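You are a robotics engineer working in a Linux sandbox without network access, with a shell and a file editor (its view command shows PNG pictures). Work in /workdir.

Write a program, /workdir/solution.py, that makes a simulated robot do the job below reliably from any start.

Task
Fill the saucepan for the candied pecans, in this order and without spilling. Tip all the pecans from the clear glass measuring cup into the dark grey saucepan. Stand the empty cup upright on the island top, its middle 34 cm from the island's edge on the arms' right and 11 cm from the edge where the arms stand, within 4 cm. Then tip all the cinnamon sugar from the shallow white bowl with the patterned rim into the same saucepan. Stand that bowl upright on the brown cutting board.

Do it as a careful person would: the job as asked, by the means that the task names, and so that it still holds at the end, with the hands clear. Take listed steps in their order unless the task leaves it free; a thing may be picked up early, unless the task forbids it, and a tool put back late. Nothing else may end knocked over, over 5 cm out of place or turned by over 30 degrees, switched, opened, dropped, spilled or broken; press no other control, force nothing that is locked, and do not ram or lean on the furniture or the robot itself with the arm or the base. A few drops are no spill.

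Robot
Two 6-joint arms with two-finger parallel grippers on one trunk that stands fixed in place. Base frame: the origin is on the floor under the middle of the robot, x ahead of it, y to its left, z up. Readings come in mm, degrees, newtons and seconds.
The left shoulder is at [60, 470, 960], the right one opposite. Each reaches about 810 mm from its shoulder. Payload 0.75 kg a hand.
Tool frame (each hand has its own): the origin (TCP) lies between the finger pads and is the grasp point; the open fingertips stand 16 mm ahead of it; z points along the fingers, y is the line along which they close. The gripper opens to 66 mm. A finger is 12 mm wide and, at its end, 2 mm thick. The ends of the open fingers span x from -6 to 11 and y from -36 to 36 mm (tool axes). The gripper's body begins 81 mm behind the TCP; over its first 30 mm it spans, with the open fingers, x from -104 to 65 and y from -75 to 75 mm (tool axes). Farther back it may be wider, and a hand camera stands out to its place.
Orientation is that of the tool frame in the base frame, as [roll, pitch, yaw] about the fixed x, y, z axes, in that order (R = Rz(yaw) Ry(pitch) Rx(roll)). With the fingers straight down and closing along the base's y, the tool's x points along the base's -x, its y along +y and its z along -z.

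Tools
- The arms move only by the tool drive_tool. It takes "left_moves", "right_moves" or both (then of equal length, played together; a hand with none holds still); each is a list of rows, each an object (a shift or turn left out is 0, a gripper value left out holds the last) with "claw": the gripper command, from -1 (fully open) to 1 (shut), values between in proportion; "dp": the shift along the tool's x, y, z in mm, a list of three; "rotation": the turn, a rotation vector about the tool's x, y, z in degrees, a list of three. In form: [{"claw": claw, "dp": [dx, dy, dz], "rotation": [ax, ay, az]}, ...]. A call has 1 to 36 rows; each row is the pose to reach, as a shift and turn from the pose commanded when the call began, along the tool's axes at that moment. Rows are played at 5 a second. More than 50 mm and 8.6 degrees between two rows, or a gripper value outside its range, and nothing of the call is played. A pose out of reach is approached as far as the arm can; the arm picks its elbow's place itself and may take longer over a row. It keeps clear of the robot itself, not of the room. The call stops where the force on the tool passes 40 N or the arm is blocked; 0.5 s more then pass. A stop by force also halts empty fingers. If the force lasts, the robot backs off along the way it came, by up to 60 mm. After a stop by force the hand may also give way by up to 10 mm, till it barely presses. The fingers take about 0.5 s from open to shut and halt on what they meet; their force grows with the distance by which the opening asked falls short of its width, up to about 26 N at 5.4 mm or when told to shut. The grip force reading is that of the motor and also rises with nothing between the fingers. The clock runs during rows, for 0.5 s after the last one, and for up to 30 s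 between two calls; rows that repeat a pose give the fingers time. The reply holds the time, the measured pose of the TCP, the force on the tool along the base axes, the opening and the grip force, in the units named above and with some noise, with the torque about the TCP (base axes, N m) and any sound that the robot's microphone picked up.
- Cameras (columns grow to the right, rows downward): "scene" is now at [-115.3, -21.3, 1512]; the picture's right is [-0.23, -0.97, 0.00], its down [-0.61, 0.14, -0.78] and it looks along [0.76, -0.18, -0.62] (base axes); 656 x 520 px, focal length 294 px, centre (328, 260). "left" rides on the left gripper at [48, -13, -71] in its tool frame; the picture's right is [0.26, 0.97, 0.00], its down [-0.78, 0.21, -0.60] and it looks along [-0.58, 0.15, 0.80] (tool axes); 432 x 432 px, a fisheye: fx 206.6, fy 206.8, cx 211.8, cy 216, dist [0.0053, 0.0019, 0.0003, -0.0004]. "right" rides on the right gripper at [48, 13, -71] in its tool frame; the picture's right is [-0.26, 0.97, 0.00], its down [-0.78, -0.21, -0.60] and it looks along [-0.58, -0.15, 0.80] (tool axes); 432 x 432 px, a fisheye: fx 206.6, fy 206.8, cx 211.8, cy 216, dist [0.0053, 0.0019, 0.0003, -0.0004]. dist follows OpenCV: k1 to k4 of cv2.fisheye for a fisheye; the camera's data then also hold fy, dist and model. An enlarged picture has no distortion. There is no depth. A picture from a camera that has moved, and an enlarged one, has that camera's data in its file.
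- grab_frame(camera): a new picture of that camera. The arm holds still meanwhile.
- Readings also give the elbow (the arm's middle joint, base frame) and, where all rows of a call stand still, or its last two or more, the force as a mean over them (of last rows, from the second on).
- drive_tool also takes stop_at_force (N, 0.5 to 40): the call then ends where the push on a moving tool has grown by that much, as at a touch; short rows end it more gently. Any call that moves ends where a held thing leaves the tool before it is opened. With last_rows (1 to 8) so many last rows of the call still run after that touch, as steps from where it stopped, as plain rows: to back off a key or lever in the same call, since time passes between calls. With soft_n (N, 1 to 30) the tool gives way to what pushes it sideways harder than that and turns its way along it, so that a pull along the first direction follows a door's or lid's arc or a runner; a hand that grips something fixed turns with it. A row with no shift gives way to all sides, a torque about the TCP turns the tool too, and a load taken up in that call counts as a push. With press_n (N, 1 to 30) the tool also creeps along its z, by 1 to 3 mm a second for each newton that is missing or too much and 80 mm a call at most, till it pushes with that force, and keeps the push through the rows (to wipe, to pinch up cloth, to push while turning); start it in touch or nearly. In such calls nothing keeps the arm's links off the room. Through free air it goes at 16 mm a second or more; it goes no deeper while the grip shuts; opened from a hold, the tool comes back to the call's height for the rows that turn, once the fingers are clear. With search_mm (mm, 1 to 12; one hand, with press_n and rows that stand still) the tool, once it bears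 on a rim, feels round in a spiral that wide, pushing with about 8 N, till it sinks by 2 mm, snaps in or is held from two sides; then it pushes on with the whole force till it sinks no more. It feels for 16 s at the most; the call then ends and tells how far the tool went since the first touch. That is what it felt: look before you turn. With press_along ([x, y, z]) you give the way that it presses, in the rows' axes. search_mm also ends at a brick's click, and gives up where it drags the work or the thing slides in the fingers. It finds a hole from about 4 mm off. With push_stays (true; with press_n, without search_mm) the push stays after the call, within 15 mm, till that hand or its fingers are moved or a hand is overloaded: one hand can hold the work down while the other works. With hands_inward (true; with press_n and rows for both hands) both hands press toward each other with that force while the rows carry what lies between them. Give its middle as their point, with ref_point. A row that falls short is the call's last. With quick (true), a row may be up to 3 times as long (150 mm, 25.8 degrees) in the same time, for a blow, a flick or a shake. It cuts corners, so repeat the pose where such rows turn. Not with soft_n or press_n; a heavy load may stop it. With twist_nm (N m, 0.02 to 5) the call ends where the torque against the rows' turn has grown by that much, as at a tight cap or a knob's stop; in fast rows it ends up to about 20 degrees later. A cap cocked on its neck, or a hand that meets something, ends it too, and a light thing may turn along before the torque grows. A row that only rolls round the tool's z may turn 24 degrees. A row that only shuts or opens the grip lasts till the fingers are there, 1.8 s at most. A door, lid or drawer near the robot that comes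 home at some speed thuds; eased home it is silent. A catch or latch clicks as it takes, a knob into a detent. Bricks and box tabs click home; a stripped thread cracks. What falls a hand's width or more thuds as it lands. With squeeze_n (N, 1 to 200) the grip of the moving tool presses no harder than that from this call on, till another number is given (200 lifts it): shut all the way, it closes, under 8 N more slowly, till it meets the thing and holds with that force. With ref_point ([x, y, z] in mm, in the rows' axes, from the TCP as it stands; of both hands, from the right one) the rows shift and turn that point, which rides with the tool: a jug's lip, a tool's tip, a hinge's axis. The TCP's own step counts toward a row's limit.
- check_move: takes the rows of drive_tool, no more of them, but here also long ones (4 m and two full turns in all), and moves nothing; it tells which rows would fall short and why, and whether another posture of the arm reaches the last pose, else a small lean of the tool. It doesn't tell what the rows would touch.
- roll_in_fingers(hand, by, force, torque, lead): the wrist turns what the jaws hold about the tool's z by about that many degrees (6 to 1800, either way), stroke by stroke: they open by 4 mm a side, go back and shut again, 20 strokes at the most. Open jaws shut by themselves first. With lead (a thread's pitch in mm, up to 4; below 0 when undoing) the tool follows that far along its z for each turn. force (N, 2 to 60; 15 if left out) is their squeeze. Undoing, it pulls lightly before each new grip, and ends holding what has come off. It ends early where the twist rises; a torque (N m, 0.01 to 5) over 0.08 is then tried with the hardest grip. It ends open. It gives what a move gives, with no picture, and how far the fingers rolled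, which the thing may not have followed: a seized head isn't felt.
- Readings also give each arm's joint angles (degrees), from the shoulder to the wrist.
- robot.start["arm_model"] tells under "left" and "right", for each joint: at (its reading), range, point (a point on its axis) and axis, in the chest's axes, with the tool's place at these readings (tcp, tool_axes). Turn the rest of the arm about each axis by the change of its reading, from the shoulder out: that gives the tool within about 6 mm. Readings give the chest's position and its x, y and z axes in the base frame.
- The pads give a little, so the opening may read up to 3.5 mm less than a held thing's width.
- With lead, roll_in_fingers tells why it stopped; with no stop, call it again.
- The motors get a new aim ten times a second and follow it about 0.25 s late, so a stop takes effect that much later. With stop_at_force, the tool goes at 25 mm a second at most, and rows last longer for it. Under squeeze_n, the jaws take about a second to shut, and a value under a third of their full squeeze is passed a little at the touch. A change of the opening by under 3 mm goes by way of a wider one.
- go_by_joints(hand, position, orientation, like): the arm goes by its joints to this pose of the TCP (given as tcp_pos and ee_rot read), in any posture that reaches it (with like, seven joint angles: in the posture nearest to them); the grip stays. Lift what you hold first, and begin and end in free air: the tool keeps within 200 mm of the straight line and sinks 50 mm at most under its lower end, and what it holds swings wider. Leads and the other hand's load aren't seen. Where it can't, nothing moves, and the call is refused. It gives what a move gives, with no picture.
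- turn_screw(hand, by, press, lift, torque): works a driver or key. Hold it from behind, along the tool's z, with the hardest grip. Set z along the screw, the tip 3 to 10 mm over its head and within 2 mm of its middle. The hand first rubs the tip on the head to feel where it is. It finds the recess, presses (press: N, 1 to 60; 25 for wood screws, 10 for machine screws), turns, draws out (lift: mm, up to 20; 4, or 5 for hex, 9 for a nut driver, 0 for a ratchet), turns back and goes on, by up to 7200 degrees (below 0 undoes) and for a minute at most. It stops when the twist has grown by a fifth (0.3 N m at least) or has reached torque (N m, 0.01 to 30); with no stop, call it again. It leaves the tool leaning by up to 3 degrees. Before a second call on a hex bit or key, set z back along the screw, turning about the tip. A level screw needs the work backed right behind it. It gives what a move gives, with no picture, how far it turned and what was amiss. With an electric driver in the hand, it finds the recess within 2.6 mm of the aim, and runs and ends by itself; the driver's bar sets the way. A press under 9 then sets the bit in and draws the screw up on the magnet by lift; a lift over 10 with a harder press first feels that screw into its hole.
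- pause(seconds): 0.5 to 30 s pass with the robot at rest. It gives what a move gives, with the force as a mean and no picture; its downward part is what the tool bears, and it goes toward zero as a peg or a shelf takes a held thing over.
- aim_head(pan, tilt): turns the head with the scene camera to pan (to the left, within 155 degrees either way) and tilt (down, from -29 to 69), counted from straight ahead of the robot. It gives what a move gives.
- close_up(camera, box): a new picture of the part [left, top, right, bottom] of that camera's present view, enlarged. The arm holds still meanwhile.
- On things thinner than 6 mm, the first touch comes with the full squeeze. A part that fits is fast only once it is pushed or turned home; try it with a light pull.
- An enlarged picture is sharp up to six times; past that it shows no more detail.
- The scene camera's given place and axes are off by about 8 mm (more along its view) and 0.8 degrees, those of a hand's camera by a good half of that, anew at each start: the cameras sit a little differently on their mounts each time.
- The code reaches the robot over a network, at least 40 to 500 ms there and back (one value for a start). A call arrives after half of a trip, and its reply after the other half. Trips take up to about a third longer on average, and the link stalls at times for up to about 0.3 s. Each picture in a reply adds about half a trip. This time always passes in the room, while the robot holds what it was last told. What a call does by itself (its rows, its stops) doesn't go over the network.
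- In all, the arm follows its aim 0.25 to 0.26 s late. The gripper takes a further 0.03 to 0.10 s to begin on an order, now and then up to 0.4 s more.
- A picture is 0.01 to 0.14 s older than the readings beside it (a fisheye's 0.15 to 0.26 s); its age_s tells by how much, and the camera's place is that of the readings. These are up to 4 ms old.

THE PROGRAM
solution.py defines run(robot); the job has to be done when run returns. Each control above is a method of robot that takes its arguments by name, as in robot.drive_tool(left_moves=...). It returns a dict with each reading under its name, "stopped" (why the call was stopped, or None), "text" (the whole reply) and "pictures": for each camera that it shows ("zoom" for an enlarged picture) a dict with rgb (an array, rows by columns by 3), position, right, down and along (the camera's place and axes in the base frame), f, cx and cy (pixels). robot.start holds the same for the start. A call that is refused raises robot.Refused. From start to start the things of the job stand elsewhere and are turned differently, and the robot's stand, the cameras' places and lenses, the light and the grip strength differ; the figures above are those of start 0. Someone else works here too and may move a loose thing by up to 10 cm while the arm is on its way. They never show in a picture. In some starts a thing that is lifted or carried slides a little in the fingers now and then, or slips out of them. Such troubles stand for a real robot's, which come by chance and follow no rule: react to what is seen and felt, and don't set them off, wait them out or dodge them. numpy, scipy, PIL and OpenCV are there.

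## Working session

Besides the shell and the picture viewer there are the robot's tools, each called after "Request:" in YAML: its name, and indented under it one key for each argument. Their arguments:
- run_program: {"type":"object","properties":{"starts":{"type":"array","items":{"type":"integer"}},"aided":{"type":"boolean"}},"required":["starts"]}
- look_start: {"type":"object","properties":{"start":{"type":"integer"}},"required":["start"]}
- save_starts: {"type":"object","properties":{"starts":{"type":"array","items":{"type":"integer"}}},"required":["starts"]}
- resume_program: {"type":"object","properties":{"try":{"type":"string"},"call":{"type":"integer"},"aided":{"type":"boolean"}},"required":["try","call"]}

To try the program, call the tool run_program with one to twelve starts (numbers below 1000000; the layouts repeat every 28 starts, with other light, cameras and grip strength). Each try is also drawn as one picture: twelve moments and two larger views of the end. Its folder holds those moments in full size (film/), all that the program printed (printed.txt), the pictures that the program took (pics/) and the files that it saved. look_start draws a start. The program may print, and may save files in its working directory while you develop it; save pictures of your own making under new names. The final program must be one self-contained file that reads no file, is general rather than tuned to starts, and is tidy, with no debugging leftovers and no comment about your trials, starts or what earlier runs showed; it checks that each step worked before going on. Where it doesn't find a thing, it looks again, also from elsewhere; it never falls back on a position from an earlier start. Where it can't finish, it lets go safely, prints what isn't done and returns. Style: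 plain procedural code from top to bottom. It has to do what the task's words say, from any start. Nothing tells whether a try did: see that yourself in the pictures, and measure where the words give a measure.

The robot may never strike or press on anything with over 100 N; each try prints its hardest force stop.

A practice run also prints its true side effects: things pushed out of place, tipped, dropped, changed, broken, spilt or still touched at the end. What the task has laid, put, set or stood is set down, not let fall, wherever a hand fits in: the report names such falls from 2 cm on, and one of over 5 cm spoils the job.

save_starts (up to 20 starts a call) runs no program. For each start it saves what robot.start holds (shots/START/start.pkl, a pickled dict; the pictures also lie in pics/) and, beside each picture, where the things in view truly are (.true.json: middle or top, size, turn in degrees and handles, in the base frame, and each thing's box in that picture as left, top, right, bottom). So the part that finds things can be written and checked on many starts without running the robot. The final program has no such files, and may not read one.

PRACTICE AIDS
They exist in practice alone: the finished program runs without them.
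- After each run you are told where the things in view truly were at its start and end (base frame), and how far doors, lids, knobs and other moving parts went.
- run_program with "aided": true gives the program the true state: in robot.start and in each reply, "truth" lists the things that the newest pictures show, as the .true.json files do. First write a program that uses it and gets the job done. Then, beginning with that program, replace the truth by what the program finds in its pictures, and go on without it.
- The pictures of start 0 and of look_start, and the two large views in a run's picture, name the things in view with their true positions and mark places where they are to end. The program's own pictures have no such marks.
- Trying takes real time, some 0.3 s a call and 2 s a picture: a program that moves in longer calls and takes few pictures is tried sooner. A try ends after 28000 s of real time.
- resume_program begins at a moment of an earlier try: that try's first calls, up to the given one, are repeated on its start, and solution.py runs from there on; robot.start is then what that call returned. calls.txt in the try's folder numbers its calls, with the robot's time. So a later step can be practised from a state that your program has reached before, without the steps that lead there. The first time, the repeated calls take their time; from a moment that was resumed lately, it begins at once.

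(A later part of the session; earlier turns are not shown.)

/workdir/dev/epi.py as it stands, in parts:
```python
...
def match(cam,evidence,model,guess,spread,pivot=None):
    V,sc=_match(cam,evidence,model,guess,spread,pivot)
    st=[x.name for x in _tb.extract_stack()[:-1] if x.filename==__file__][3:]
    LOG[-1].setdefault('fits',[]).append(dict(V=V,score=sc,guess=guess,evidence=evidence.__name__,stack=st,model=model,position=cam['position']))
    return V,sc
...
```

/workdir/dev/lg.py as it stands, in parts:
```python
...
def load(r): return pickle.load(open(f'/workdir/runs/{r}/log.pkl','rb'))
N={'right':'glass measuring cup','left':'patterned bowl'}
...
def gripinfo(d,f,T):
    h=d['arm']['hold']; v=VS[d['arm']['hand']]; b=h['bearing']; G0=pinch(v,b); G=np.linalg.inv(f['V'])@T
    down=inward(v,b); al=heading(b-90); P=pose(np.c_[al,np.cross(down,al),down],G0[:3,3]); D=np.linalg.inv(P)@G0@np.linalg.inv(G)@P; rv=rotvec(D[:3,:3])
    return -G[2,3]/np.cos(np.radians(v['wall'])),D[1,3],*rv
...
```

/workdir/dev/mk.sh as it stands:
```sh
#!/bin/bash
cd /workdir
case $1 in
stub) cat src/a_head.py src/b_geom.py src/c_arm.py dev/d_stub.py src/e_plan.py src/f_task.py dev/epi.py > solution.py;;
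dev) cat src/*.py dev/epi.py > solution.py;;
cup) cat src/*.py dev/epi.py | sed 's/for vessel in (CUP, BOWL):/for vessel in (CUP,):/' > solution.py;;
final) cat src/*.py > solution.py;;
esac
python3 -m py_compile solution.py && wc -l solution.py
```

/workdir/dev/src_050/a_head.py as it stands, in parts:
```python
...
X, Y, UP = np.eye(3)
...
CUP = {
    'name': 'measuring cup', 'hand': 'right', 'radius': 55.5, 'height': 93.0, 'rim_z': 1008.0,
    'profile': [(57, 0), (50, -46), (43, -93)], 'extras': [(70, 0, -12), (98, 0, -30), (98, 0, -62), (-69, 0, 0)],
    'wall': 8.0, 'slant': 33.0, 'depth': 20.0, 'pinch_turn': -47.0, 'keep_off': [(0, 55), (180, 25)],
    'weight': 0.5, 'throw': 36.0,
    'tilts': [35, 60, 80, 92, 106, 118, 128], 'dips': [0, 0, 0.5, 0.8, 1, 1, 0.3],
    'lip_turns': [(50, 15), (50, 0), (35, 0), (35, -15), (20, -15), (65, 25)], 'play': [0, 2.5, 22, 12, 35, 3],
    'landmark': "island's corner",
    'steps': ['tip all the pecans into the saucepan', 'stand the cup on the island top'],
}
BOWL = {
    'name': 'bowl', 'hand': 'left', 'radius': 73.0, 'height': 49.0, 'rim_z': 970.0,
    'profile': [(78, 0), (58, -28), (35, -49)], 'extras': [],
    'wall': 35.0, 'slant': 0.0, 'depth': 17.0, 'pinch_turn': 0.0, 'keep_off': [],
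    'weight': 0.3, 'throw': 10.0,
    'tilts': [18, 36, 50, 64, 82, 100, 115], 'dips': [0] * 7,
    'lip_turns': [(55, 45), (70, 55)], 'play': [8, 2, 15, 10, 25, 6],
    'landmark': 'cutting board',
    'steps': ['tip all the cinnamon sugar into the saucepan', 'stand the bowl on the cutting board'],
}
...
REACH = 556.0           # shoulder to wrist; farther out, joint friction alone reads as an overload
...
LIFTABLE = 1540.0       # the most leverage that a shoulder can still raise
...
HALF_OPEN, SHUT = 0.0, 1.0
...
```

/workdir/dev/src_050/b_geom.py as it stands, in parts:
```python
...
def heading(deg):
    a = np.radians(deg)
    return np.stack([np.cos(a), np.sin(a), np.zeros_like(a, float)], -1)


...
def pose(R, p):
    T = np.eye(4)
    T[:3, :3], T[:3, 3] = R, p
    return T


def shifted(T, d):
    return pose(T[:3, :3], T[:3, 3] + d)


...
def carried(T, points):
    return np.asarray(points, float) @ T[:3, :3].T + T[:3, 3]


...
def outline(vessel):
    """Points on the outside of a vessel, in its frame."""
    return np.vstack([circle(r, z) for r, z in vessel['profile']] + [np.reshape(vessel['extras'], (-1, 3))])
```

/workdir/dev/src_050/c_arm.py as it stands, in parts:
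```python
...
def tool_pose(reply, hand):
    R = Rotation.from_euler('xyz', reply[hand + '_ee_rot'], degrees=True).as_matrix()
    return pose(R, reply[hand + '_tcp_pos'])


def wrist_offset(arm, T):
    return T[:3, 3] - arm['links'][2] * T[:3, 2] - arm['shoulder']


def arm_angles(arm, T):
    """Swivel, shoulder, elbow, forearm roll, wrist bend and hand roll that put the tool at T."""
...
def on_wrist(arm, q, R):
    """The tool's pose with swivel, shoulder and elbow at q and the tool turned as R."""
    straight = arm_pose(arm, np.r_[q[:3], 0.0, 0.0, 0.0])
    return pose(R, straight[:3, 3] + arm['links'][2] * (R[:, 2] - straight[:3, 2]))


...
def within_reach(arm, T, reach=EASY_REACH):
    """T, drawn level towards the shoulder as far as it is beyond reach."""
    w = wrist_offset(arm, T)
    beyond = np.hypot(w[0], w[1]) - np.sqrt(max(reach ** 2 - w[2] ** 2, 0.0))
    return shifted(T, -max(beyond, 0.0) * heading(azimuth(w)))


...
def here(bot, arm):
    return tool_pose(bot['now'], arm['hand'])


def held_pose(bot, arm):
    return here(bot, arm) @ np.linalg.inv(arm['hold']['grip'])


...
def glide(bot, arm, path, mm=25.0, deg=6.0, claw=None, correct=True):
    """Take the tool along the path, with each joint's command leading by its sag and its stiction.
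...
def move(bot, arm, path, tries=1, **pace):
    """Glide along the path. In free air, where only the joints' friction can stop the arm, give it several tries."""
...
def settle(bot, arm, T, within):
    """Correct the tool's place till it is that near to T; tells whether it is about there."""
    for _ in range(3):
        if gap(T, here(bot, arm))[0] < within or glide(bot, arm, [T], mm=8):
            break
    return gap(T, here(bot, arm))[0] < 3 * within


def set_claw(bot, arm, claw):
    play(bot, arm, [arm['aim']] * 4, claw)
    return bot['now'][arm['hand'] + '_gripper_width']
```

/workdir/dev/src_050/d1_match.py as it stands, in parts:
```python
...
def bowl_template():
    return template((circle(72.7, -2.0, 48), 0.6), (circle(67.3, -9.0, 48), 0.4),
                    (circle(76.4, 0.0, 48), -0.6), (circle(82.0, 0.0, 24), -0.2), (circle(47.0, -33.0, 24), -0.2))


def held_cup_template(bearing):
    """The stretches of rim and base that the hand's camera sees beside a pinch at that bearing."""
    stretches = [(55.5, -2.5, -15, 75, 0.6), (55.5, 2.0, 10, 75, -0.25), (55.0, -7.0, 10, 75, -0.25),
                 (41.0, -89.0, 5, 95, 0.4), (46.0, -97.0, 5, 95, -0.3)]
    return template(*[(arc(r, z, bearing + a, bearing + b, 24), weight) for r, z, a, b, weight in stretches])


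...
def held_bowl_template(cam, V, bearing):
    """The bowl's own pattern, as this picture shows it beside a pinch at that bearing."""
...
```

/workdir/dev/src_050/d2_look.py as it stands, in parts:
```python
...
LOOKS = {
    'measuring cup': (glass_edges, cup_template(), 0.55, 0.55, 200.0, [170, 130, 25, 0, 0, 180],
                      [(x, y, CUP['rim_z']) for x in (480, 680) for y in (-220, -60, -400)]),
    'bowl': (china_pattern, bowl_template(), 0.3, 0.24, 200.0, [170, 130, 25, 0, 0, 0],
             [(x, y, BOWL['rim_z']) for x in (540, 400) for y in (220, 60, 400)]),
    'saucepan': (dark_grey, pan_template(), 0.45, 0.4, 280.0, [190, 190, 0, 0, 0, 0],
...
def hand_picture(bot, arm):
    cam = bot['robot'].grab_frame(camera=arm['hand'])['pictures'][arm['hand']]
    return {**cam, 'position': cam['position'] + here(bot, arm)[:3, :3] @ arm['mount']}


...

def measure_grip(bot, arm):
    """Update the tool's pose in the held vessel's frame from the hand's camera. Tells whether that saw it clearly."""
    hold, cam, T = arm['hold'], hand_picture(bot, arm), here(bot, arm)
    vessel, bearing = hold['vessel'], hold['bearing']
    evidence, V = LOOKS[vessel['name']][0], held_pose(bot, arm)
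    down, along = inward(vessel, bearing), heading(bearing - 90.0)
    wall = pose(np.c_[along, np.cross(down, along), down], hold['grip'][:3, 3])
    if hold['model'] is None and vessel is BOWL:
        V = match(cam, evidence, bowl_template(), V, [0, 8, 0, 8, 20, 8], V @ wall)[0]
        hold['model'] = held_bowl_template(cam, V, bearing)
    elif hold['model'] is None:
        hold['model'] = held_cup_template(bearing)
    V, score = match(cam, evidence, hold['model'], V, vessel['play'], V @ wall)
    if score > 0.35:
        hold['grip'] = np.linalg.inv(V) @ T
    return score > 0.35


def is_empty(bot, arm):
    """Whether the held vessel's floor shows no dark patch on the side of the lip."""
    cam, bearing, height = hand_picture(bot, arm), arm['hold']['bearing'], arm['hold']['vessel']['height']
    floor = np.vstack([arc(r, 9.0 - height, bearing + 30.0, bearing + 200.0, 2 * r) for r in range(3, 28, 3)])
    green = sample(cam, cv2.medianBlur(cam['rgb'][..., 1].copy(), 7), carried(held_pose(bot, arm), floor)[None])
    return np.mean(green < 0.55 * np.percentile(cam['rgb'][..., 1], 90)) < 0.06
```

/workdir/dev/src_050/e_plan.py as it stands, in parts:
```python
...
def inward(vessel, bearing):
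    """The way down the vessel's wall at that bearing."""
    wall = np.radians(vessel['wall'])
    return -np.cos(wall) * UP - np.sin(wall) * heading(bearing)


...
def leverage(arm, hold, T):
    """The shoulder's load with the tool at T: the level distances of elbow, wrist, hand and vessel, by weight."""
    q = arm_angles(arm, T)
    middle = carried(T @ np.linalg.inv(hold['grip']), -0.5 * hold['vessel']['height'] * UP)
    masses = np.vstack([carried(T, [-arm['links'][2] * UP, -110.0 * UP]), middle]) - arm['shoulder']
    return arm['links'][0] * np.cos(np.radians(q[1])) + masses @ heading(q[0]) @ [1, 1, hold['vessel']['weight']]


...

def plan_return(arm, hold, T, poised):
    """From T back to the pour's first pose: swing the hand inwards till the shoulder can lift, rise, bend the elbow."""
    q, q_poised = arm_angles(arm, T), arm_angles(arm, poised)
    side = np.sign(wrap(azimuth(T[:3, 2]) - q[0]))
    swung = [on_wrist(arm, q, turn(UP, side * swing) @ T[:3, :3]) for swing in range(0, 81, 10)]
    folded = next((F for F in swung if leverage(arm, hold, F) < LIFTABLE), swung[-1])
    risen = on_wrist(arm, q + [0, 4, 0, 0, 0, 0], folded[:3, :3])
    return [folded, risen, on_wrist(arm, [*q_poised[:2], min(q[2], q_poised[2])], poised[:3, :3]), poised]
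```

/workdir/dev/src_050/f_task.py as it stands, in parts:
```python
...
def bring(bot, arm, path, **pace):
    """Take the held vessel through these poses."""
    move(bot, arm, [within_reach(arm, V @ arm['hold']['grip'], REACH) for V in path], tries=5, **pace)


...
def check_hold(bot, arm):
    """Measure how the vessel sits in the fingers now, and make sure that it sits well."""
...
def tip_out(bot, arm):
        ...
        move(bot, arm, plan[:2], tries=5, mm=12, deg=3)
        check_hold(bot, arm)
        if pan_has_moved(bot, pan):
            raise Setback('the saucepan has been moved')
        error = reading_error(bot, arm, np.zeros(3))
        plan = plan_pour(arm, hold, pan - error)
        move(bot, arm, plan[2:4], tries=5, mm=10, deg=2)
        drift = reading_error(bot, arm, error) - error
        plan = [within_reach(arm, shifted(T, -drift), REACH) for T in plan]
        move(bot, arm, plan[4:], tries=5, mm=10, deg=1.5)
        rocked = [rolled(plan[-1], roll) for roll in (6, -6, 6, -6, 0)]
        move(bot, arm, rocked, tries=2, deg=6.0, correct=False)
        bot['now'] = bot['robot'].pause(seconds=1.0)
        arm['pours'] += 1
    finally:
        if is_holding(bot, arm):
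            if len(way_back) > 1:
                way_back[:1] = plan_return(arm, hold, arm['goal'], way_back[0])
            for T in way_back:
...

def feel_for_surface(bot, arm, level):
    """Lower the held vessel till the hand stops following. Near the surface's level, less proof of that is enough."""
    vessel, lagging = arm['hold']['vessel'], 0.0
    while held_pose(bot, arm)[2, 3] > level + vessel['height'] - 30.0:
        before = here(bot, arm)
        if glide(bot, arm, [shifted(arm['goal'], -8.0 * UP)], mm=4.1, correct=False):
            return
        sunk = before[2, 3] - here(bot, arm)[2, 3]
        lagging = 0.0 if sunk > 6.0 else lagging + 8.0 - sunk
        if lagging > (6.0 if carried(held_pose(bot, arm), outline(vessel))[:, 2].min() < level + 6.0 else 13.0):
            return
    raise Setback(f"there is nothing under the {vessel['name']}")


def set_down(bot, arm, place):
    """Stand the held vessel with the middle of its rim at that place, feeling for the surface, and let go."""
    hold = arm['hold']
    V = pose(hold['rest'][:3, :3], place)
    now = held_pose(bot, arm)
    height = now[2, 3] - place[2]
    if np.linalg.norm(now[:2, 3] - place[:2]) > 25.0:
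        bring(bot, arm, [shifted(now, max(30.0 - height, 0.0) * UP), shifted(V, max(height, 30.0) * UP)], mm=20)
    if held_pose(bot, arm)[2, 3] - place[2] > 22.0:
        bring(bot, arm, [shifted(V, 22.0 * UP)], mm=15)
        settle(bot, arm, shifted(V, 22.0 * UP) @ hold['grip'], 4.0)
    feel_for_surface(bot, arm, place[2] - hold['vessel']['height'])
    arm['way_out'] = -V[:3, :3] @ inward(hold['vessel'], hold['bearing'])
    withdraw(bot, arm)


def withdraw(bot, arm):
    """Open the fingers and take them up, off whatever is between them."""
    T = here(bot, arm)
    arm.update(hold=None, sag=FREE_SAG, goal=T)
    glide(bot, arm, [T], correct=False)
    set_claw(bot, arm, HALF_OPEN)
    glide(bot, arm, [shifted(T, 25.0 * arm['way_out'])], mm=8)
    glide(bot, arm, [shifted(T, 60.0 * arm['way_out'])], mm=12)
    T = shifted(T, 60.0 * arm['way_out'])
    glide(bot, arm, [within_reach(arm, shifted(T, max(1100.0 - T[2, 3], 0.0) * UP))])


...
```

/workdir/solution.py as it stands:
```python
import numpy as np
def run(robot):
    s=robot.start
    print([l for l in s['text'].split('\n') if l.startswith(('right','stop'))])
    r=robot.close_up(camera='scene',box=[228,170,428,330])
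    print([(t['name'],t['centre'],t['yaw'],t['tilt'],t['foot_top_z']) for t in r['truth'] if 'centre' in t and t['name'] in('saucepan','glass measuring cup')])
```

```bash
cd /workdir; python3 - <<'E'
import re
p='src/d2_look.py'; s=open(p).read()
a=s.index('def measure_grip'); b=s.index('def is_empty')
s=s[:a]+'''def measure_grip(bot, arm):
    """Update the tool's pose in the held vessel's frame from the hand's camera. Tells whether that saw it clearly.

    The vessel is sought where it sat before and, if it doesn't match well there, hanging from the fingertips.
    """
    hold, cam, T = arm['hold'], hand_picture(bot, arm), here(bot, arm)
    vessel, bearing = hold['vessel'], hold['bearing']
    evidence, V = LOOKS[vessel['name']][0], held_pose(bot, arm)
    down, along = inward(vessel, bearing), heading(bearing - 90.0)
    wall = pose(np.c_[along, np.cross(down, along), down], hold['grip'][:3, 3])
    if hold['model'] is None and vessel is BOWL:
        V = match(cam, evidence, bowl_template(), V, [0, 8, 0, 8, 20, 8], V @ wall)[0]
        hold['model'] = held_bowl_template(cam, V, bearing)
    elif hold['model'] is None:
        hold['model'] = held_cup_template(bearing)
    V, score = match(cam, evidence, hold['model'], V, vessel['play'], V @ wall)
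    if score < 0.6:
        shallow = shifted(hold['pinch'], -(vessel['depth'] + 4.0) * down)
        slid, tips = T @ np.linalg.inv(shallow), pose(wall[:3, :3], carried(shallow, 10.0 * UP))
        slid, slid_score = match(cam, evidence, hold['model'], slid, vessel['dangle'], slid @ tips)
        if slid_score > score + 0.1:
            V, score = slid, slid_score
    if score > 0.42:
        hold['grip'] = np.linalg.inv(V) @ T
    return score > 0.42


'''+s[b:]
open(p,'w').write(s)

p='src/a_head.py'; s=open(p).read()
s=s.replace('''(20, -15), (65, 25)], 'play': [0, 2.5, 22, 12, 35, 3],
    'landmark': "island's corner",''','''(20, -15), (65, 25)],
    'play': [0, 2.5, 22, 12, 35, 3], 'dangle': [0, 4, 14, 28, 35, 15],
    'landmark': "island's corner",''')
s=s.replace('''(70, 55)], 'play': [8, 2, 15, 10, 25, 6],
''','''(70, 55)],
    'play': [8, 2, 15, 10, 25, 6], 'dangle': [8, 4, 14, 28, 25, 12],
''')
open(p,'w').write(s)

p='src/e_plan.py'; s=open(p).read()
s=s.replace('''def plan_return(''','''def without_rising(arm, hold, T, now):
    """T or, where the shoulder is too weak to rise to it from the pose now, a pose as high a little farther out."""
    q, top = arm_angles(arm, T), arm_angles(arm, now)[1]
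    if q[1] <= top or leverage(arm, hold, T) < LIFTABLE:
        return T
    over_elbow = wrist_offset(arm, T)[2] - arm['links'][0] * np.sin(np.radians(top))
    return on_wrist(arm, [q[0], top, top - np.degrees(np.arcsin(over_elbow / arm['links'][1]))], T[:3, :3])


def plan_return(''')
open(p,'w').write(s)

p='src/f_task.py'; s=open(p).read()
s=s.replace('''        plan = [within_reach(arm, shifted(T, -drift), REACH) for T in plan]
        move(bot, arm, plan[4:], tries=5, mm=10, deg=1.5)
''','''        plan = [within_reach(arm, shifted(T, -drift), REACH) for T in plan[4:]]
        plan = [without_rising(arm, hold, T, here(bot, arm)) for T in plan]
        move(bot, arm, plan, tries=5, mm=10, deg=1.5)
''')
a=s.index('def feel_for_surface'); b=s.index('def withdraw')
s=s[:a]+'''def feel_for_surface(bot, arm, level):
    """Lower the held vessel till the hand stops following; near the surface's level, less proof of that is enough.

    A vessel that hangs from the fingertips tips over rather than resist, so the hand goes only just past that level.
    """
    vessel, lagging = arm['hold']['vessel'], 0.0
    while (left := held_pose(bot, arm)[2, 3] - vessel['height'] - level + 9.0) > 2.0:
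        before, step = here(bot, arm), min(left, 8.0)
        if glide(bot, arm, [shifted(arm['goal'], -step * UP)], mm=4.1, correct=False):
            return
        short = step - (before[2, 3] - here(bot, arm)[2, 3])
        lagging = 0.0 if short < 0.25 * step else lagging + short
        if lagging > (6.0 if carried(held_pose(bot, arm), outline(vessel))[:, 2].min() < level + 6.0 else 13.0):
            return


def set_down(bot, arm, place):
    """Stand the held vessel with the middle of its rim at that place, feeling for the surface, and let go."""
    hold = arm['hold']
    V = pose(hold['rest'][:3, :3], place)
    now = held_pose(bot, arm)
    height = now[2, 3] - place[2]
    if np.linalg.norm(now[:2, 3] - place[:2]) > 25.0:
        bring(bot, arm, [shifted(now, max(30.0 - height, 0.0) * UP), shifted(V, max(height, 30.0) * UP)], mm=20)
        measure_grip(bot, arm)
    if held_pose(bot, arm)[2, 3] - place[2] > 22.0:
        bring(bot, arm, [shifted(V, 22.0 * UP)], mm=15)
        settle(bot, arm, shifted(V, 22.0 * UP) @ hold['grip'], 4.0)
    feel_for_surface(bot, arm, place[2] - hold['vessel']['height'])
    arm['way_out'] = -V[:3, :3] @ inward(hold['vessel'], hold['bearing'])
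    withdraw(bot, arm)


'''+s[b:]
open(p,'w').write(s)
E
cat > dev/epi_slide.py <<'E'

# dev only: a shallow pinch that the program doesn't know of stands in for a slide
_lift=lift; _done=set(); _rng=np.random.default_rng()
def lift(bot,arm,height):
    h=arm['hold']; v=h['vessel']
    if v['name'] in _done: return _lift(bot,arm,height)
    _done.add(v['name']); s=float(_rng.choice([20,26,29,31]))-(0 if v is CUP else 3); up=float(_rng.choice([60,90,120])); print('SLIDE',v['name'],s,up)
    out=-h['rest'][:3,:3]@inward(v,h['bearing']); T=shifted(here(bot,arm),s*out)
    set_claw(bot,arm,0.5); move(bot,arm,[T],mm=8); settle(bot,arm,T,1.5); print(' width',set_claw(bot,arm,SHUT))
    bring(bot,arm,[shifted(h['rest'],up*UP)],mm=12); check_hold(bot,arm); print(' not noticed'); return _lift(bot,arm,height)
E
sed -i 's#^final)#slide) cat src/*.py dev/epi_slide.py dev/epi.py | sed "s/if .saucepan. in SEEN: _inspect(robot)//" > solution.py;;\nfinal)#' dev/mk.sh; dev/mk.sh slide; python3 --version
```

```text
1044 solution.py
Python 3.13.15
```

Request:
run_program:
  starts: [1,4,10,17,20,5]
  aided: true

```text
start 1: the program ran to its end; ended at 254 s after 159 calls; force stops 0; side effects: none; picture: runs/055_start1/film.png
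truly, at the start (base frame, mm): glass measuring cup middle [484.0, -179.0, 961.0], turned -75.0 degrees; saucepan middle [548.0, 47.0, 988.0], turned 0.0 degrees; island top middle [940.0, 427.0, 898.0], turned 90.0 degrees; patterned bowl middle [505.0, 238.0, 946.0], turned 83.0 degrees
truly, at the end (base frame, mm): glass measuring cup middle [402.0, -178.0, 961.0], turned -60.0 degrees; saucepan middle [548.0, 47.0, 988.0], turned 0.0 degrees; island top middle [940.0, 427.0, 898.0], turned 90.0 degrees; patterned bowl middle [517.0, 231.0, 946.0], turned 88.0 degrees; cutting board top [572.0, 106.0, 921.0], turned 90.0 degrees
truly, parts that move: island top drawer slides from 0 (shut) to 390 (open) mm: 0 at the start, 0 to 0 on the way, 0 at the end
SLIDE measuring cup 26.0 90.0
 width 5.5
Setback: the right arm was stopped in row 6 (right hand): the held thing left the tool; the commanded pose is now the measured one.
SLIDE bowl 26.0 90.0
 width 5.9
Setback: the bowl is sliding out of the fingers.
Done.

start 4: the program ran to its end; ended at 238 s after 166 calls; force stops 0; side effects: none; picture: runs/055_start4/film.png
truly, at the start (base frame, mm): glass measuring cup middle [484.0, -279.0, 961.0], turned -75.0 degrees; saucepan middle [548.0, -53.0, 988.0], turned 0.0 degrees; island top middle [940.0, 327.0, 898.0], turned 90.0 degrees; patterned bowl middle [593.0, 147.0, 946.0], turned -76.0 degrees; small green bowl middle [656.0, -363.0, 949.0], turned 90.0 degrees; sugar spoon middle [656.0, -335.0, 962.0], turned -88.0 degrees
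truly, at the end (base frame, mm): glass measuring cup middle [409.0, -269.0, 961.0], turned -65.0 degrees; saucepan middle [548.0, -53.0, 988.0], turned 0.0 degrees; island top middle [940.0, 327.0, 898.0], turned 90.0 degrees; patterned bowl middle [603.0, 139.0, 946.0], turned -73.0 degrees; cutting board top [572.0, 6.0, 921.0], turned 90.0 degrees; small green bowl middle [656.0, -363.0, 949.0], turned 90.0 degrees
truly, parts that move: island top drawer slides from 0 (shut) to 390 (open) mm: 0 at the start, 0 to 0 on the way, 0 at the end
SLIDE measuring cup 29.0 60.0
 width 3.8
Setback: the measuring cup is sliding out of the fingers.
SLIDE bowl 23.0 60.0
 width 5.2
Setback: the bowl is sliding out of the fingers.
Done.

start 10: the program ran to its end; ended at 266 s after 168 calls; force stops 0; side effects: none; picture: runs/055_start10/film.png
truly, at the start (base frame, mm): glass measuring cup middle [534.0, -129.0, 961.0], turned -75.0 degrees; saucepan middle [598.0, 97.0, 988.0], turned 0.0 degrees; island top middle [990.0, 477.0, 898.0], turned 90.0 degrees; patterned bowl middle [542.0, 282.0, 946.0], turned -179.0 degrees
truly, at the end (base frame, mm): glass measuring cup middle [446.0, -125.0, 961.0], turned -60.0 degrees; saucepan middle [598.0, 97.0, 988.0], turned 0.0 degrees; island top middle [990.0, 477.0, 898.0], turned 90.0 degrees; patterned bowl middle [557.0, 297.0, 946.0], turned 178.0 degrees
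truly, parts that move: island top drawer slides from 0 (shut) to 390 (open) mm: 0 at the start, 0 to 0 on the way, 0 at the end
SLIDE measuring cup 20.0 60.0
 width 5.6
Setback: the measuring cup is sliding out of the fingers.
SLIDE bowl 17.0 90.0
 width 4.5
Setback: the bowl is sliding out of the fingers.
Done.

start 17: the program ran to its end; ended at 247 s after 167 calls; force stops 0; side effects: none; picture: runs/055_start17/film.png
truly, at the start (base frame, mm): glass measuring cup middle [484.0, -129.0, 961.0], turned -75.0 degrees; saucepan middle [548.0, 97.0, 988.0], turned 0.0 degrees; island top middle [940.0, 477.0, 898.0], turned 90.0 degrees; patterned bowl middle [536.0, 299.0, 946.0], turned -169.0 degrees
truly, at the end (base frame, mm): glass measuring cup middle [405.0, -119.0, 961.0], turned -65.0 degrees; saucepan middle [548.0, 97.0, 988.0], turned 0.0 degrees; island top middle [940.0, 477.0, 898.0], turned 90.0 degrees; patterned bowl middle [539.0, 289.0, 946.0], turned 177.0 degrees
truly, parts that move: island top drawer slides from 0 (shut) to 390 (open) mm: 0 at the start, 0 to 0 on the way, 0 at the end
SLIDE measuring cup 29.0 120.0
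 width 5.2
Setback: the measuring cup is sliding out of the fingers.
SLIDE bowl 23.0 90.0
 width 6.1
Setback: the bowl is sliding out of the fingers.
Done.

start 20: the program ran to its end; ended at 299 s after 165 calls; force stops 0; side effects: none; picture: runs/055_start20/film.png
truly, at the start (base frame, mm): glass measuring cup middle [534.0, -229.0, 961.0], turned -75.0 degrees; saucepan middle [598.0, -3.0, 988.0], turned 0.0 degrees; island top middle [990.0, 377.0, 898.0], turned 90.0 degrees; patterned bowl middle [546.0, 199.0, 946.0], turned -170.0 degrees
truly, at the end (base frame, mm): glass measuring cup middle [457.0, -237.0, 961.0], turned -76.0 degrees; saucepan middle [598.0, -3.0, 988.0], turned 0.0 degrees; island top middle [990.0, 377.0, 898.0], turned 90.0 degrees; patterned bowl middle [559.0, 195.0, 946.0], turned -169.0 degrees
truly, parts that move: island top drawer slides from 0 (shut) to 390 (open) mm: 0 at the start, 0 to 0 on the way, 0 at the end
SLIDE measuring cup 29.0 90.0
 width 5.1
Setback: the measuring cup is sliding out of the fingers.
SLIDE bowl 17.0 60.0
 width 4.8
Setback: the bowl is sliding out of the fingers.
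Done.

start 5: the program ran to its end; ended at 249 s after 169 calls; force stops 0; side effects: none; picture: runs/055_start5/film.png
truly, at the start (base frame, mm): glass measuring cup middle [484.0, -179.0, 961.0], turned -75.0 degrees; saucepan middle [548.0, 47.0, 988.0], turned 0.0 degrees; island top middle [940.0, 427.0, 898.0], turned 90.0 degrees; patterned bowl middle [543.0, 259.0, 946.0], turned 4.0 degrees
truly, at the end (base frame, mm): glass measuring cup middle [404.0, -171.0, 961.0], turned -61.0 degrees; saucepan middle [548.0, 47.0, 988.0], turned 0.0 degrees; island top middle [940.0, 427.0, 898.0], turned 90.0 degrees; patterned bowl middle [558.0, 251.0, 946.0], turned -3.0 degrees; cutting board top [572.0, 106.0, 921.0], turned 90.0 degrees
truly, parts that move: island top drawer slides from 0 (shut) to 390 (open) mm: 0 at the start, 0 to 0 on the way, 0 at the end
SLIDE measuring cup 26.0 120.0
 width 5.1
Setback: the measuring cup is sliding out of the fingers.
SLIDE bowl 28.0 120.0
 width 6.1
Setback: the bowl is sliding out of the fingers.
Done.
```

```bash
cd /workdir/dev; cat > u6.py <<'E'
import sys,glob,os
exec(open('lg.py').read().split("if __name__")[0])
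for p in sorted(glob.glob(f'../runs/{sys.argv[1]}_*')):
    r=os.path.basename(p); L=load(r); S={}; out={'right':[],'left':[]}; seen=set()
    for i,d in enumerate(L):
        for t in d.get('truth') or []:
            if 'centre' in t: S[t['name']]=t
        if 'left_tcp_pos' in d: now=d
        if 'arm' not in d: continue
        h=d['arm']['hand']; t=S.get(N[h]); z=t and t['foot_top_z'][0]-(915 if h=='right' else 921)
        first='let_go' in d['stack'] or any('let_go' in e['stack'] for e in L[i:i+2])
        if not first: continue
        if 'measure_grip' in d['stack']:
            for f in d['fits']: out[h].append('[%.2f d%.0f h%.0f]'%(f['score'],*np.array(gripinfo(d,f,tool_pose(now,h)))[[0,2]]))
        elif d['call']=='drive_tool':
            k=[x for x in d['stack'] if x in('let_go','set_down','feel_for_surface','withdraw','set_claw','lift')][-1][0:3]
            s='%s:%d/%d'%(k,z,t['tilt'])
            if not out[h] or out[h][-1]!=s: out[h].append(s)
    for h in out:
        if out[h]: print(r[9:],h[0],' '.join(out[h]))
E
python3 u6.py 055; python3 perr.py 055; python3 goal.py 055 2>&1 | tail -8
```

```text
1 r lif:0/0 wit:0/0 set:0/0 wit:0/0 let:0/0
1 l [0.13 d33 h5] [0.25 d9 h24] let:-11/10 [0.28 d3 h10] [0.43 d4 h13] fee:-4/4 fee:-1/1 fee:0/0 wit:0/0 set:0/0 wit:0/0 let:0/0
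10 r [0.70 d7 h-1] let:7/2 [0.79 d6 h-1] fee:2/2 fee:-1/1 fee:0/0 wit:0/0 set:0/0 wit:0/0 let:0/0
10 l [0.75 d4 h5] let:6/6 [0.84 d1 h5] fee:-3/6 fee:-7/5 fee:-4/3 wit:-4/3 set:0/0 wit:0/0 let:0/0
17 r [0.79 d2 h6] let:-3/7 [0.79 d0 h6] fee:0/0 wit:0/0 set:0/0 wit:0/0 let:0/0
17 l [0.41 d1 h9] [0.55 d1 h9] let:-11/9 [0.58 d2 h10] [0.57 d2 h10] fee:-8/7 fee:-3/3 fee:0/0 wit:0/0 set:0/0 wit:0/0 let:0/0
20 r [0.59 d-2 h-1] [0.69 d-7 h1] let:-2/2 [0.65 d-5 h-1] fee:-2/1 fee:-1/1 wit:-1/1 set:0/0 wit:0/0 let:0/0
20 l [0.77 d5 h7] let:6/6 [0.82 d3 h7] fee:-8/6 fee:-6/5 fee:-2/2 wit:-2/1 set:0/0 wit:0/0 let:0/0
4 r [0.62 d0 h-2] let:4/1 [0.75 d0 h0] fee:0/0 wit:0/0 set:0/0 wit:0/0 let:0/0
4 l [0.10 d7 h-4] [0.30 d-0 h22] let:-13/10 [0.34 d2 h10] [0.66 d-6 h11] fee:-7/6 fee:-3/3 fee:-3/2 fee:-1/2 wit:-1/1 set:0/0 wit:0/0 let:0/0
5 r [0.70 d-1 h-2] let:5/2 [0.76 d-2 h0] fee:-1/1 fee:0/0 wit:0/0 set:0/0 wit:0/0 let:0/0
5 l [0.16 d15 h-1] [0.44 d6 h21] let:-18/13 [0.44 d8 h17] [0.42 d7 h16] fee:-6/5 fee:0/0 wit:-1/1 set:0/0 wit:0/0 let:0/0
1 86(92):-31,-4,16 123(127):-34,5,42 123(127):-36,1,43 [0.52, 0.37] PAN MOVED [(548.0, 47.0, 988.0, 0.0, 0), (548.0, 48.0, 988.0, 0.0, 0)]
4 81(91):-25,2,11 117(127):-35,0,26 117(128):-35,-2,29 [0.49, 0.43] PAN MOVED [(548.0, -53.0, 988.0, 0.0, 0), (548.0, -52.0, 988.0, 0.0, 0)]
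5 84(92):-32,4,16 119(127):-27,1,23 119(128):-27,0,20 [0.5, 0.42] 
10 89(92):-25,-27,12 122(127):-27,-8,52 122(128):-27,-6,52 [0.5, 0.45] 
17 87(92):-28,-14,19 122(127):-31,-5,47 123(128):-32,-7,51 [0.47, 0.45] 
20 95(92):-42,8,19 125(127):-27,6,37 124(127):-27,3,35 [0.54, 0.35] 
055_start1 {'lm': [[19, -2], [0, 1], [1, 0]], 'hand': [3, -1], 'pan': [[-5, 3], [-5, 3]], 'rel': [-9, 2], 'head': [2, -4], 'end': [-8, 2], 'yaw': -60.0}
055_start4 {'lm': [[-9, -6], [2, 13], [1, 11]], 'hand': [1, -3], 'pan': [[-2, 10], [-3, 11]], 'rel': [-3, 10], 'head': [-1, 2], 'end': [-1, 11], 'yaw': -65.0}
055_start5 {'lm': [[-10, 21], [0, 5], [-1, 8]], 'hand': [1, -1], 'pan': [[-7, 10], [-7, 10]], 'rel': [-8, 8], 'head': [3, 0], 'end': [-6, 9], 'yaw': -61.0}
055_start10 {'lm': [[1, -15], [-4, -4], [-6, 3]], 'hand': [3, -3], 'pan': [[-7, 2], [-7, 3]], 'rel': [-14, 5], 'head': [3, -5], 'end': [-14, 5], 'yaw': -60.0}
055_start17 {'lm': [[4, 7], [1, 5], [0, 4]], 'hand': [1, -2], 'pan': [[-7, 7], [-7, 7]], 'rel': [-7, 10], 'head': [-1, 0], 'end': [-5, 11], 'yaw': -65.0}
055_start20 {'lm': [[9, -1], [-1, -2], [-2, -1]], 'hand': [3, -1], 'pan': [[-6, -1], [-6, -1]], 'rel': [-4, -7], 'head': [4, -11], 'end': [-3, -7], 'yaw': -76.0}
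[-6.2  5.2] [4.1 6.3] 15.0
```

```bash
cd /workdir/dev; cat > u7.py <<'E'
import sys,glob,os
exec(open('lg.py').read().split("if __name__")[0])
n=0
for p in sorted(glob.glob('../runs/0[2-9]*/log.pkl')):
    r=p.split('/')[2]
    if r<sys.argv[1]: continue
    L=load(r); last=None; n+=1; prev=None
    for d in L:
        for t in d.get('truth') or []:
            if t['name']=='saucepan' and 'centre' in t:
                k=(*t['centre'],t['yaw'],t['tilt'])
                if last and k!=last: print(r,d['n'],d.get('arm',{}).get('hand'),[x for x in d['stack'] if x not in('run','serve','play','glide','move','f')],np.subtract(k,last))
                last=k
print(n)
E
python3 u7.py 025; python3 lg.py 055_start4 50 64 | cut -c1-170; cat clr.py
```

```text
030_start60 66 left ['pick_up', 'set_claw'] [0. 1. 0. 0. 0.]
030_start60 99 left ['set_down', 'feel_for_surface'] [ 0. -1.  0.  0.  0.]
030_start63 67 left ['pick_up', 'set_claw'] [0. 1. 0. 0. 0.]
030_start71 65 left ['pick_up', 'set_claw'] [0. 1. 0. 0. 0.]
030_start71 99 left ['set_down', 'withdraw'] [ 0. -1.  0.  0.  0.]
036_start128 69 left ['pick_up', 'set_claw'] [0. 1. 0. 0. 0.]
036_start128 103 left ['set_down', 'withdraw'] [ 0. -1.  0.  0.  0.]
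036_start134 68 left ['pick_up', 'set_claw'] [0. 1. 0. 0. 0.]
036_start134 102 left ['set_down', 'withdraw'] [ 0. -1.  0.  0.  0.]
036_start139 70 left ['empty_into_pan', 'lift', 'bring'] [0. 1. 0. 0. 0.]
036_start139 101 left ['set_down', 'feel_for_surface'] [ 0. -1.  0.  0.  0.]
036_start141 68 left ['pick_up', 'set_claw'] [0. 1. 0. 0. 0.]
036_start141 102 left ['set_down', 'withdraw'] [ 0. -1.  0.  0.  0.]
055_start1 95 left ['empty_into_pan', 'lift', 'bring'] [0. 1. 0. 0. 0.]
055_start1 99 left ['let_go', 'set_down', 'feel_for_surface'] [ 0. -1.  0.  0.  0.]
055_start4 60 right ['empty_into_pan', 'tip_out'] [0. 1. 0. 0. 0.]
055_start4 110 left ['let_go', 'set_down', 'withdraw'] [ 0. -1.  0.  0.  0.]
055_start4 125 left ['pick_up', 'set_claw'] [0. 1. 0. 0. 0.]
055_start4 127 left ['empty_into_pan', 'lift', 'lift', 'bring'] [ 0. -1.  0.  0.  0.]
51
50    pic right empty_into_pan>lift>lift>measure_grip  [0.81 [ 496 -285 1129] yaw117 tilt3] d20 y1 h1 t4 s-5
51    pic zoom empty_into_pan>tip_out>find  [0.92 [ 457  -43 1006] yaw0 tilt0]
52 t58 empty_into_pan>tip_out p[ 291  -66 1142] sag[-0.7  1.5 -0.7  2.2] F[-16 -13 -15] w7.6 V[ 305  -39 1106] y-41 t34 z[1015 1197] PAN[548 -53 988] y0   
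53    pic right empty_into_pan>tip_out>measure_grip  [0.82 [ 344  -50 1131] yaw141 tilt36] d19 y-0 h3 t5 s-6
54 t62 empty_into_pan>tip_out p[ 362   -4 1141] sag[-2.4  1.6  0.5  3.8] F[-17 -14 -12] w7.6 V[ 373   23 1104] y-78 t57 z[1000 1208]   
55    pic right empty_into_pan>tip_out>measure_grip  [0.80 [ 410   -4 1111] yaw106 tilt61] d19 y0 h5 t5 s-8
56    pic zoom empty_into_pan>tip_out>pan_has_moved  [0.54 [ 456  -40 1006] yaw0 tilt0] [0.54 [ 456  -40 1006] yaw0 tilt0]
57    pic zoom empty_into_pan>tip_out>reading_error  [0.49 [ 408   -8 1117] yaw112 tilt55]
58 t71 empty_into_pan>tip_out p[ 431    2 1120] sag[-0.4  1.6  0.2  4.7] F[5 4 1] w6.6 V[ 433   27 1079] y-142 t81 z[ 980 1179]   
59    pic zoom empty_into_pan>tip_out>reading_error  [0.43 [ 444  -22 1070] yaw34 tilt93]
60 t78 empty_into_pan>tip_out p[ 478  -42 1135] sag[-0.   1.1 -0.2  4.3] F[18 13 -7] w6.6 V[ 467   -1 1110] y-175 t117 z[1018 1202] PAN[548 -52 988] y0   
61 t80 empty_into_pan>tip_out p[ 477  -41 1137] sag[-0.   1.4 -0.3  3.9] F[ 5  3 -6] w6.6 V[ 465   -1 1112] y-175 t117 z[1020 1204]   
62 t82 empty_into_pan>tip_out p[ 477  -41 1137] sag[-0.   1.4 -0.3  3.9] F[ 4  3 -6] w6.6 V[ 465   -1 1112] y-175 t117 z[1020 1204]   
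63    pic zoom empty_into_pan>tip_out 
64 t83 empty_into_pan>tip_out p[ 477  -41 1137] sag[-0.   1.4 -0.3  3.9] F[ 4  2 -6] w6.6 V[ 465   -1 1112] y-175 t117 z[1020 1204]   
exec(''.join(open(f'/workdir/src/{f}.py').read() for f in ('a_head','b_geom','c_arm','e_plan')))
import sys,pickle
np.set_printoptions(suppress=True,linewidth=200)
if len(sys.argv)>1: exec(sys.argv[1])
L=pickle.load(open('/workdir/runs/030_start70/log.pkl','rb')); H=[d['arm']['hold'] for d in L if d['call']=='pause' and d['arm']['hold']]
def dense(P): return np.vstack([np.linspace(a,b,9) for a,b in itertools.combinations(P,2)])
parts={'rail':dense(HAND_POINTS[:8]),'cam':dense(HAND_POINTS[8:12]),'stalk':dense(HAND_POINTS[12:18]),'wrist':dense(HAND_POINTS[18:])}
cup=np.vstack([circle(57-14*s,-93*s,72) for s in np.linspace(0,1,12)]+[[(-69,0,0)]])
def dist(P,pan):
    d=P-pan; ring=np.hypot(np.hypot(d[:,0],d[:,1])-90,np.maximum(d[:,2],0))
    t=np.clip(d[:,0],90,268); hd=np.sqrt((d[:,0]-t)**2+np.maximum(abs(d[:,1])-12,0)**2+np.maximum(d[:,2]-np.interp(t,[90,160,268],[-5,30,49]),0)**2)
    return min(ring.min(),hd.min())
for sh in ((0,0),(0,-100),(50,50),(0,50),(50,-50),(70,60)):
    arm={'shoulder':np.array([60,-470,960.]),'links':[305.8,300,199.7]}; pan=np.array([460+sh[0],47+sh[1],1006.]); hold=dict(H[0],vessel=CUP)
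    plan=plan_pour(arm,hold,pan); way=plan+plan_return(arm,hold,plan[-1],plan[0]); out=[]
    for A,B in zip(way,way[1:]):
        D={k:min(dist(carried(T,P),pan) for T in steps(arm,A,B,8,2)) for k,P in dict(parts,cup=carried(np.linalg.inv(hold['grip']),cup)).items()}
        k=min(D,key=D.get); out.append('%s %d'%(k,D[k]))
    lips=[]
    for T in plan[3:]:
        lips.append(int(landing(hold,T,pan)[1]))
    print(sh,' | '.join(out),'lip',lips,'swing',round(gap(way[6],way[7])[1]))
```

```bash
cd /workdir/dev; cat stray.py endz.py mkp.sh epi_pour.py; python3 endz.py 050 0 12
```

```text
"""stray.py NNN...: head view after the pour and the left hand's view from above, per try"""
import glob,sys,cv2,numpy as np
runs=sorted([r for a in sys.argv[1:] for r in glob.glob(f'/workdir/runs/{a}_*')],key=lambda r:(r.split('_')[0],int(r.split('start')[-1])))
tiles=[]
for r in runs:
    B=cv2.imread(r+'/B.png'); L=cv2.imread(r+'/L.png')
    if B is None: continue
    L=np.zeros((432,432,3),np.uint8) if L is None else L
    t=np.hstack([cv2.resize(B[90:450,40:616],(400,250),interpolation=cv2.INTER_AREA),cv2.resize(L[20:290,90:320],(213,250),interpolation=cv2.INTER_AREA)])
    cv2.putText(t,r.split('start')[-1],(5,20),0,0.6,(0,0,255),2); tiles.append(t)
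while len(tiles)%3: tiles.append(0*tiles[0])
cv2.imwrite('/workdir/dev/m.png',np.vstack([np.hstack(tiles[i:i+3]) for i in range(0,len(tiles),3)]))
"""endz.py NNN [a b]: per try: the zoom after the cup is stood down, the last zoom, and the last wide view"""
import glob,sys,os,cv2,json,numpy as np
runs=sorted(glob.glob(f'/workdir/runs/{sys.argv[1]}_*'),key=lambda r:int(r.split('start')[-1]))
if len(sys.argv)>2: runs=runs[int(sys.argv[2]):int(sys.argv[3])]
tiles=[]
for r in runs:
    P=sorted(glob.glob(r+'/pics/*.png')); n=lambda p:int(os.path.basename(p)[:3])
    firstleft=min([n(p) for p in P if p.endswith('left.png') and n(p)>0] or [999])
    Z=[p for p in P if p.endswith('zoom.png')]
    before=[p for p in Z if n(p)<firstleft]
    ims=[cv2.imread(before[-2]),cv2.imread(Z[-1])]
    ims=[cv2.resize(i,(420,333),interpolation=cv2.INTER_AREA) for i in ims]
    t=np.hstack(ims); cv2.putText(t,r.split('start')[-1],(5,22),0,0.7,(0,0,255),2); tiles.append(t)
while len(tiles)%2: tiles.append(0*tiles[0])
cv2.imwrite('m.png',np.vstack([np.hstack(tiles[i:i+2]) for i in range(0,len(tiles),2)]))
#!/bin/bash
cd /workdir; cat src/*.py dev/epi_pour.py | sed "s/'pace': 0.6/'pace': $1/" > solution.py; python3 -m py_compile solution.py


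def run(robot):
    bot = {'robot': robot, 'now': robot.start, 'view': None, 'offset': np.zeros(3)}
    arm, left = describe_arm(robot.start, 'right'), describe_arm(robot.start, 'left')
    for attempt in range(4):
        try:
            if attempt: let_go(bot, arm)
            bot['landmark'] = find(bot, arm, CUP['landmark'])
            pick_up(bot, arm, CUP)
            lift(bot, arm, PAN_RIM_Z + CLEARANCE + CUP['height'] - CUP['rim_z'] + 8.0)
            if not attempt or 'A' not in bot:
                pan = find(bot, arm, 'saucepan')[:3, 3]
                bot['A'] = head_picture(bot, pan - 85 * UP, 340.0)
            tip_out(bot, arm)
            break
        except Setback as s:
            print('Setback', s)
            if arm['pours']: break
    B = head_picture(bot, pan - 85 * UP, 340.0)
    cv2.imwrite('A.png', bot['A']['rgb'][..., ::-1]); cv2.imwrite('B.png', B['rgb'][..., ::-1])
    import pickle; pickle.dump((B, pan), open('B.pkl', 'wb'))
    p = pan + (130, 100, 159)
    R = turn(UP, azimuth(p - left['shoulder'])) @ turn(Y, 125.0) @ turn(UP, 155.0)
    T = within_reach(left, pose(R, p), 550.); e = Rotation.from_matrix(R).as_euler('xyz', degrees=True).tolist()
    try:
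        robot.go_by_joints(hand='left', position=T[:3, 3].tolist(), orientation=e)
        cv2.imwrite('L.png', robot.grab_frame(camera='left')['pictures']['left']['rgb'][..., ::-1])
    except robot.Refused as x: print(x)
    robot.go_by_joints(hand='left', position=(left['home'][:3, 3] - (150, 0, 0)).tolist(), orientation=[180, 30, 180])
    try: robot.go_by_joints(hand='right', position=[150, -650, 1200], orientation=[180, 0, 130])
    except robot.Refused: pass
    robot.grab_frame(camera='left'); robot.grab_frame(camera='right'); robot.aim_head(pan=-120, tilt=10); robot.close_up(camera='scene', box=[0, 0, 120, 100]); robot.grab_frame(camera='scene')
```

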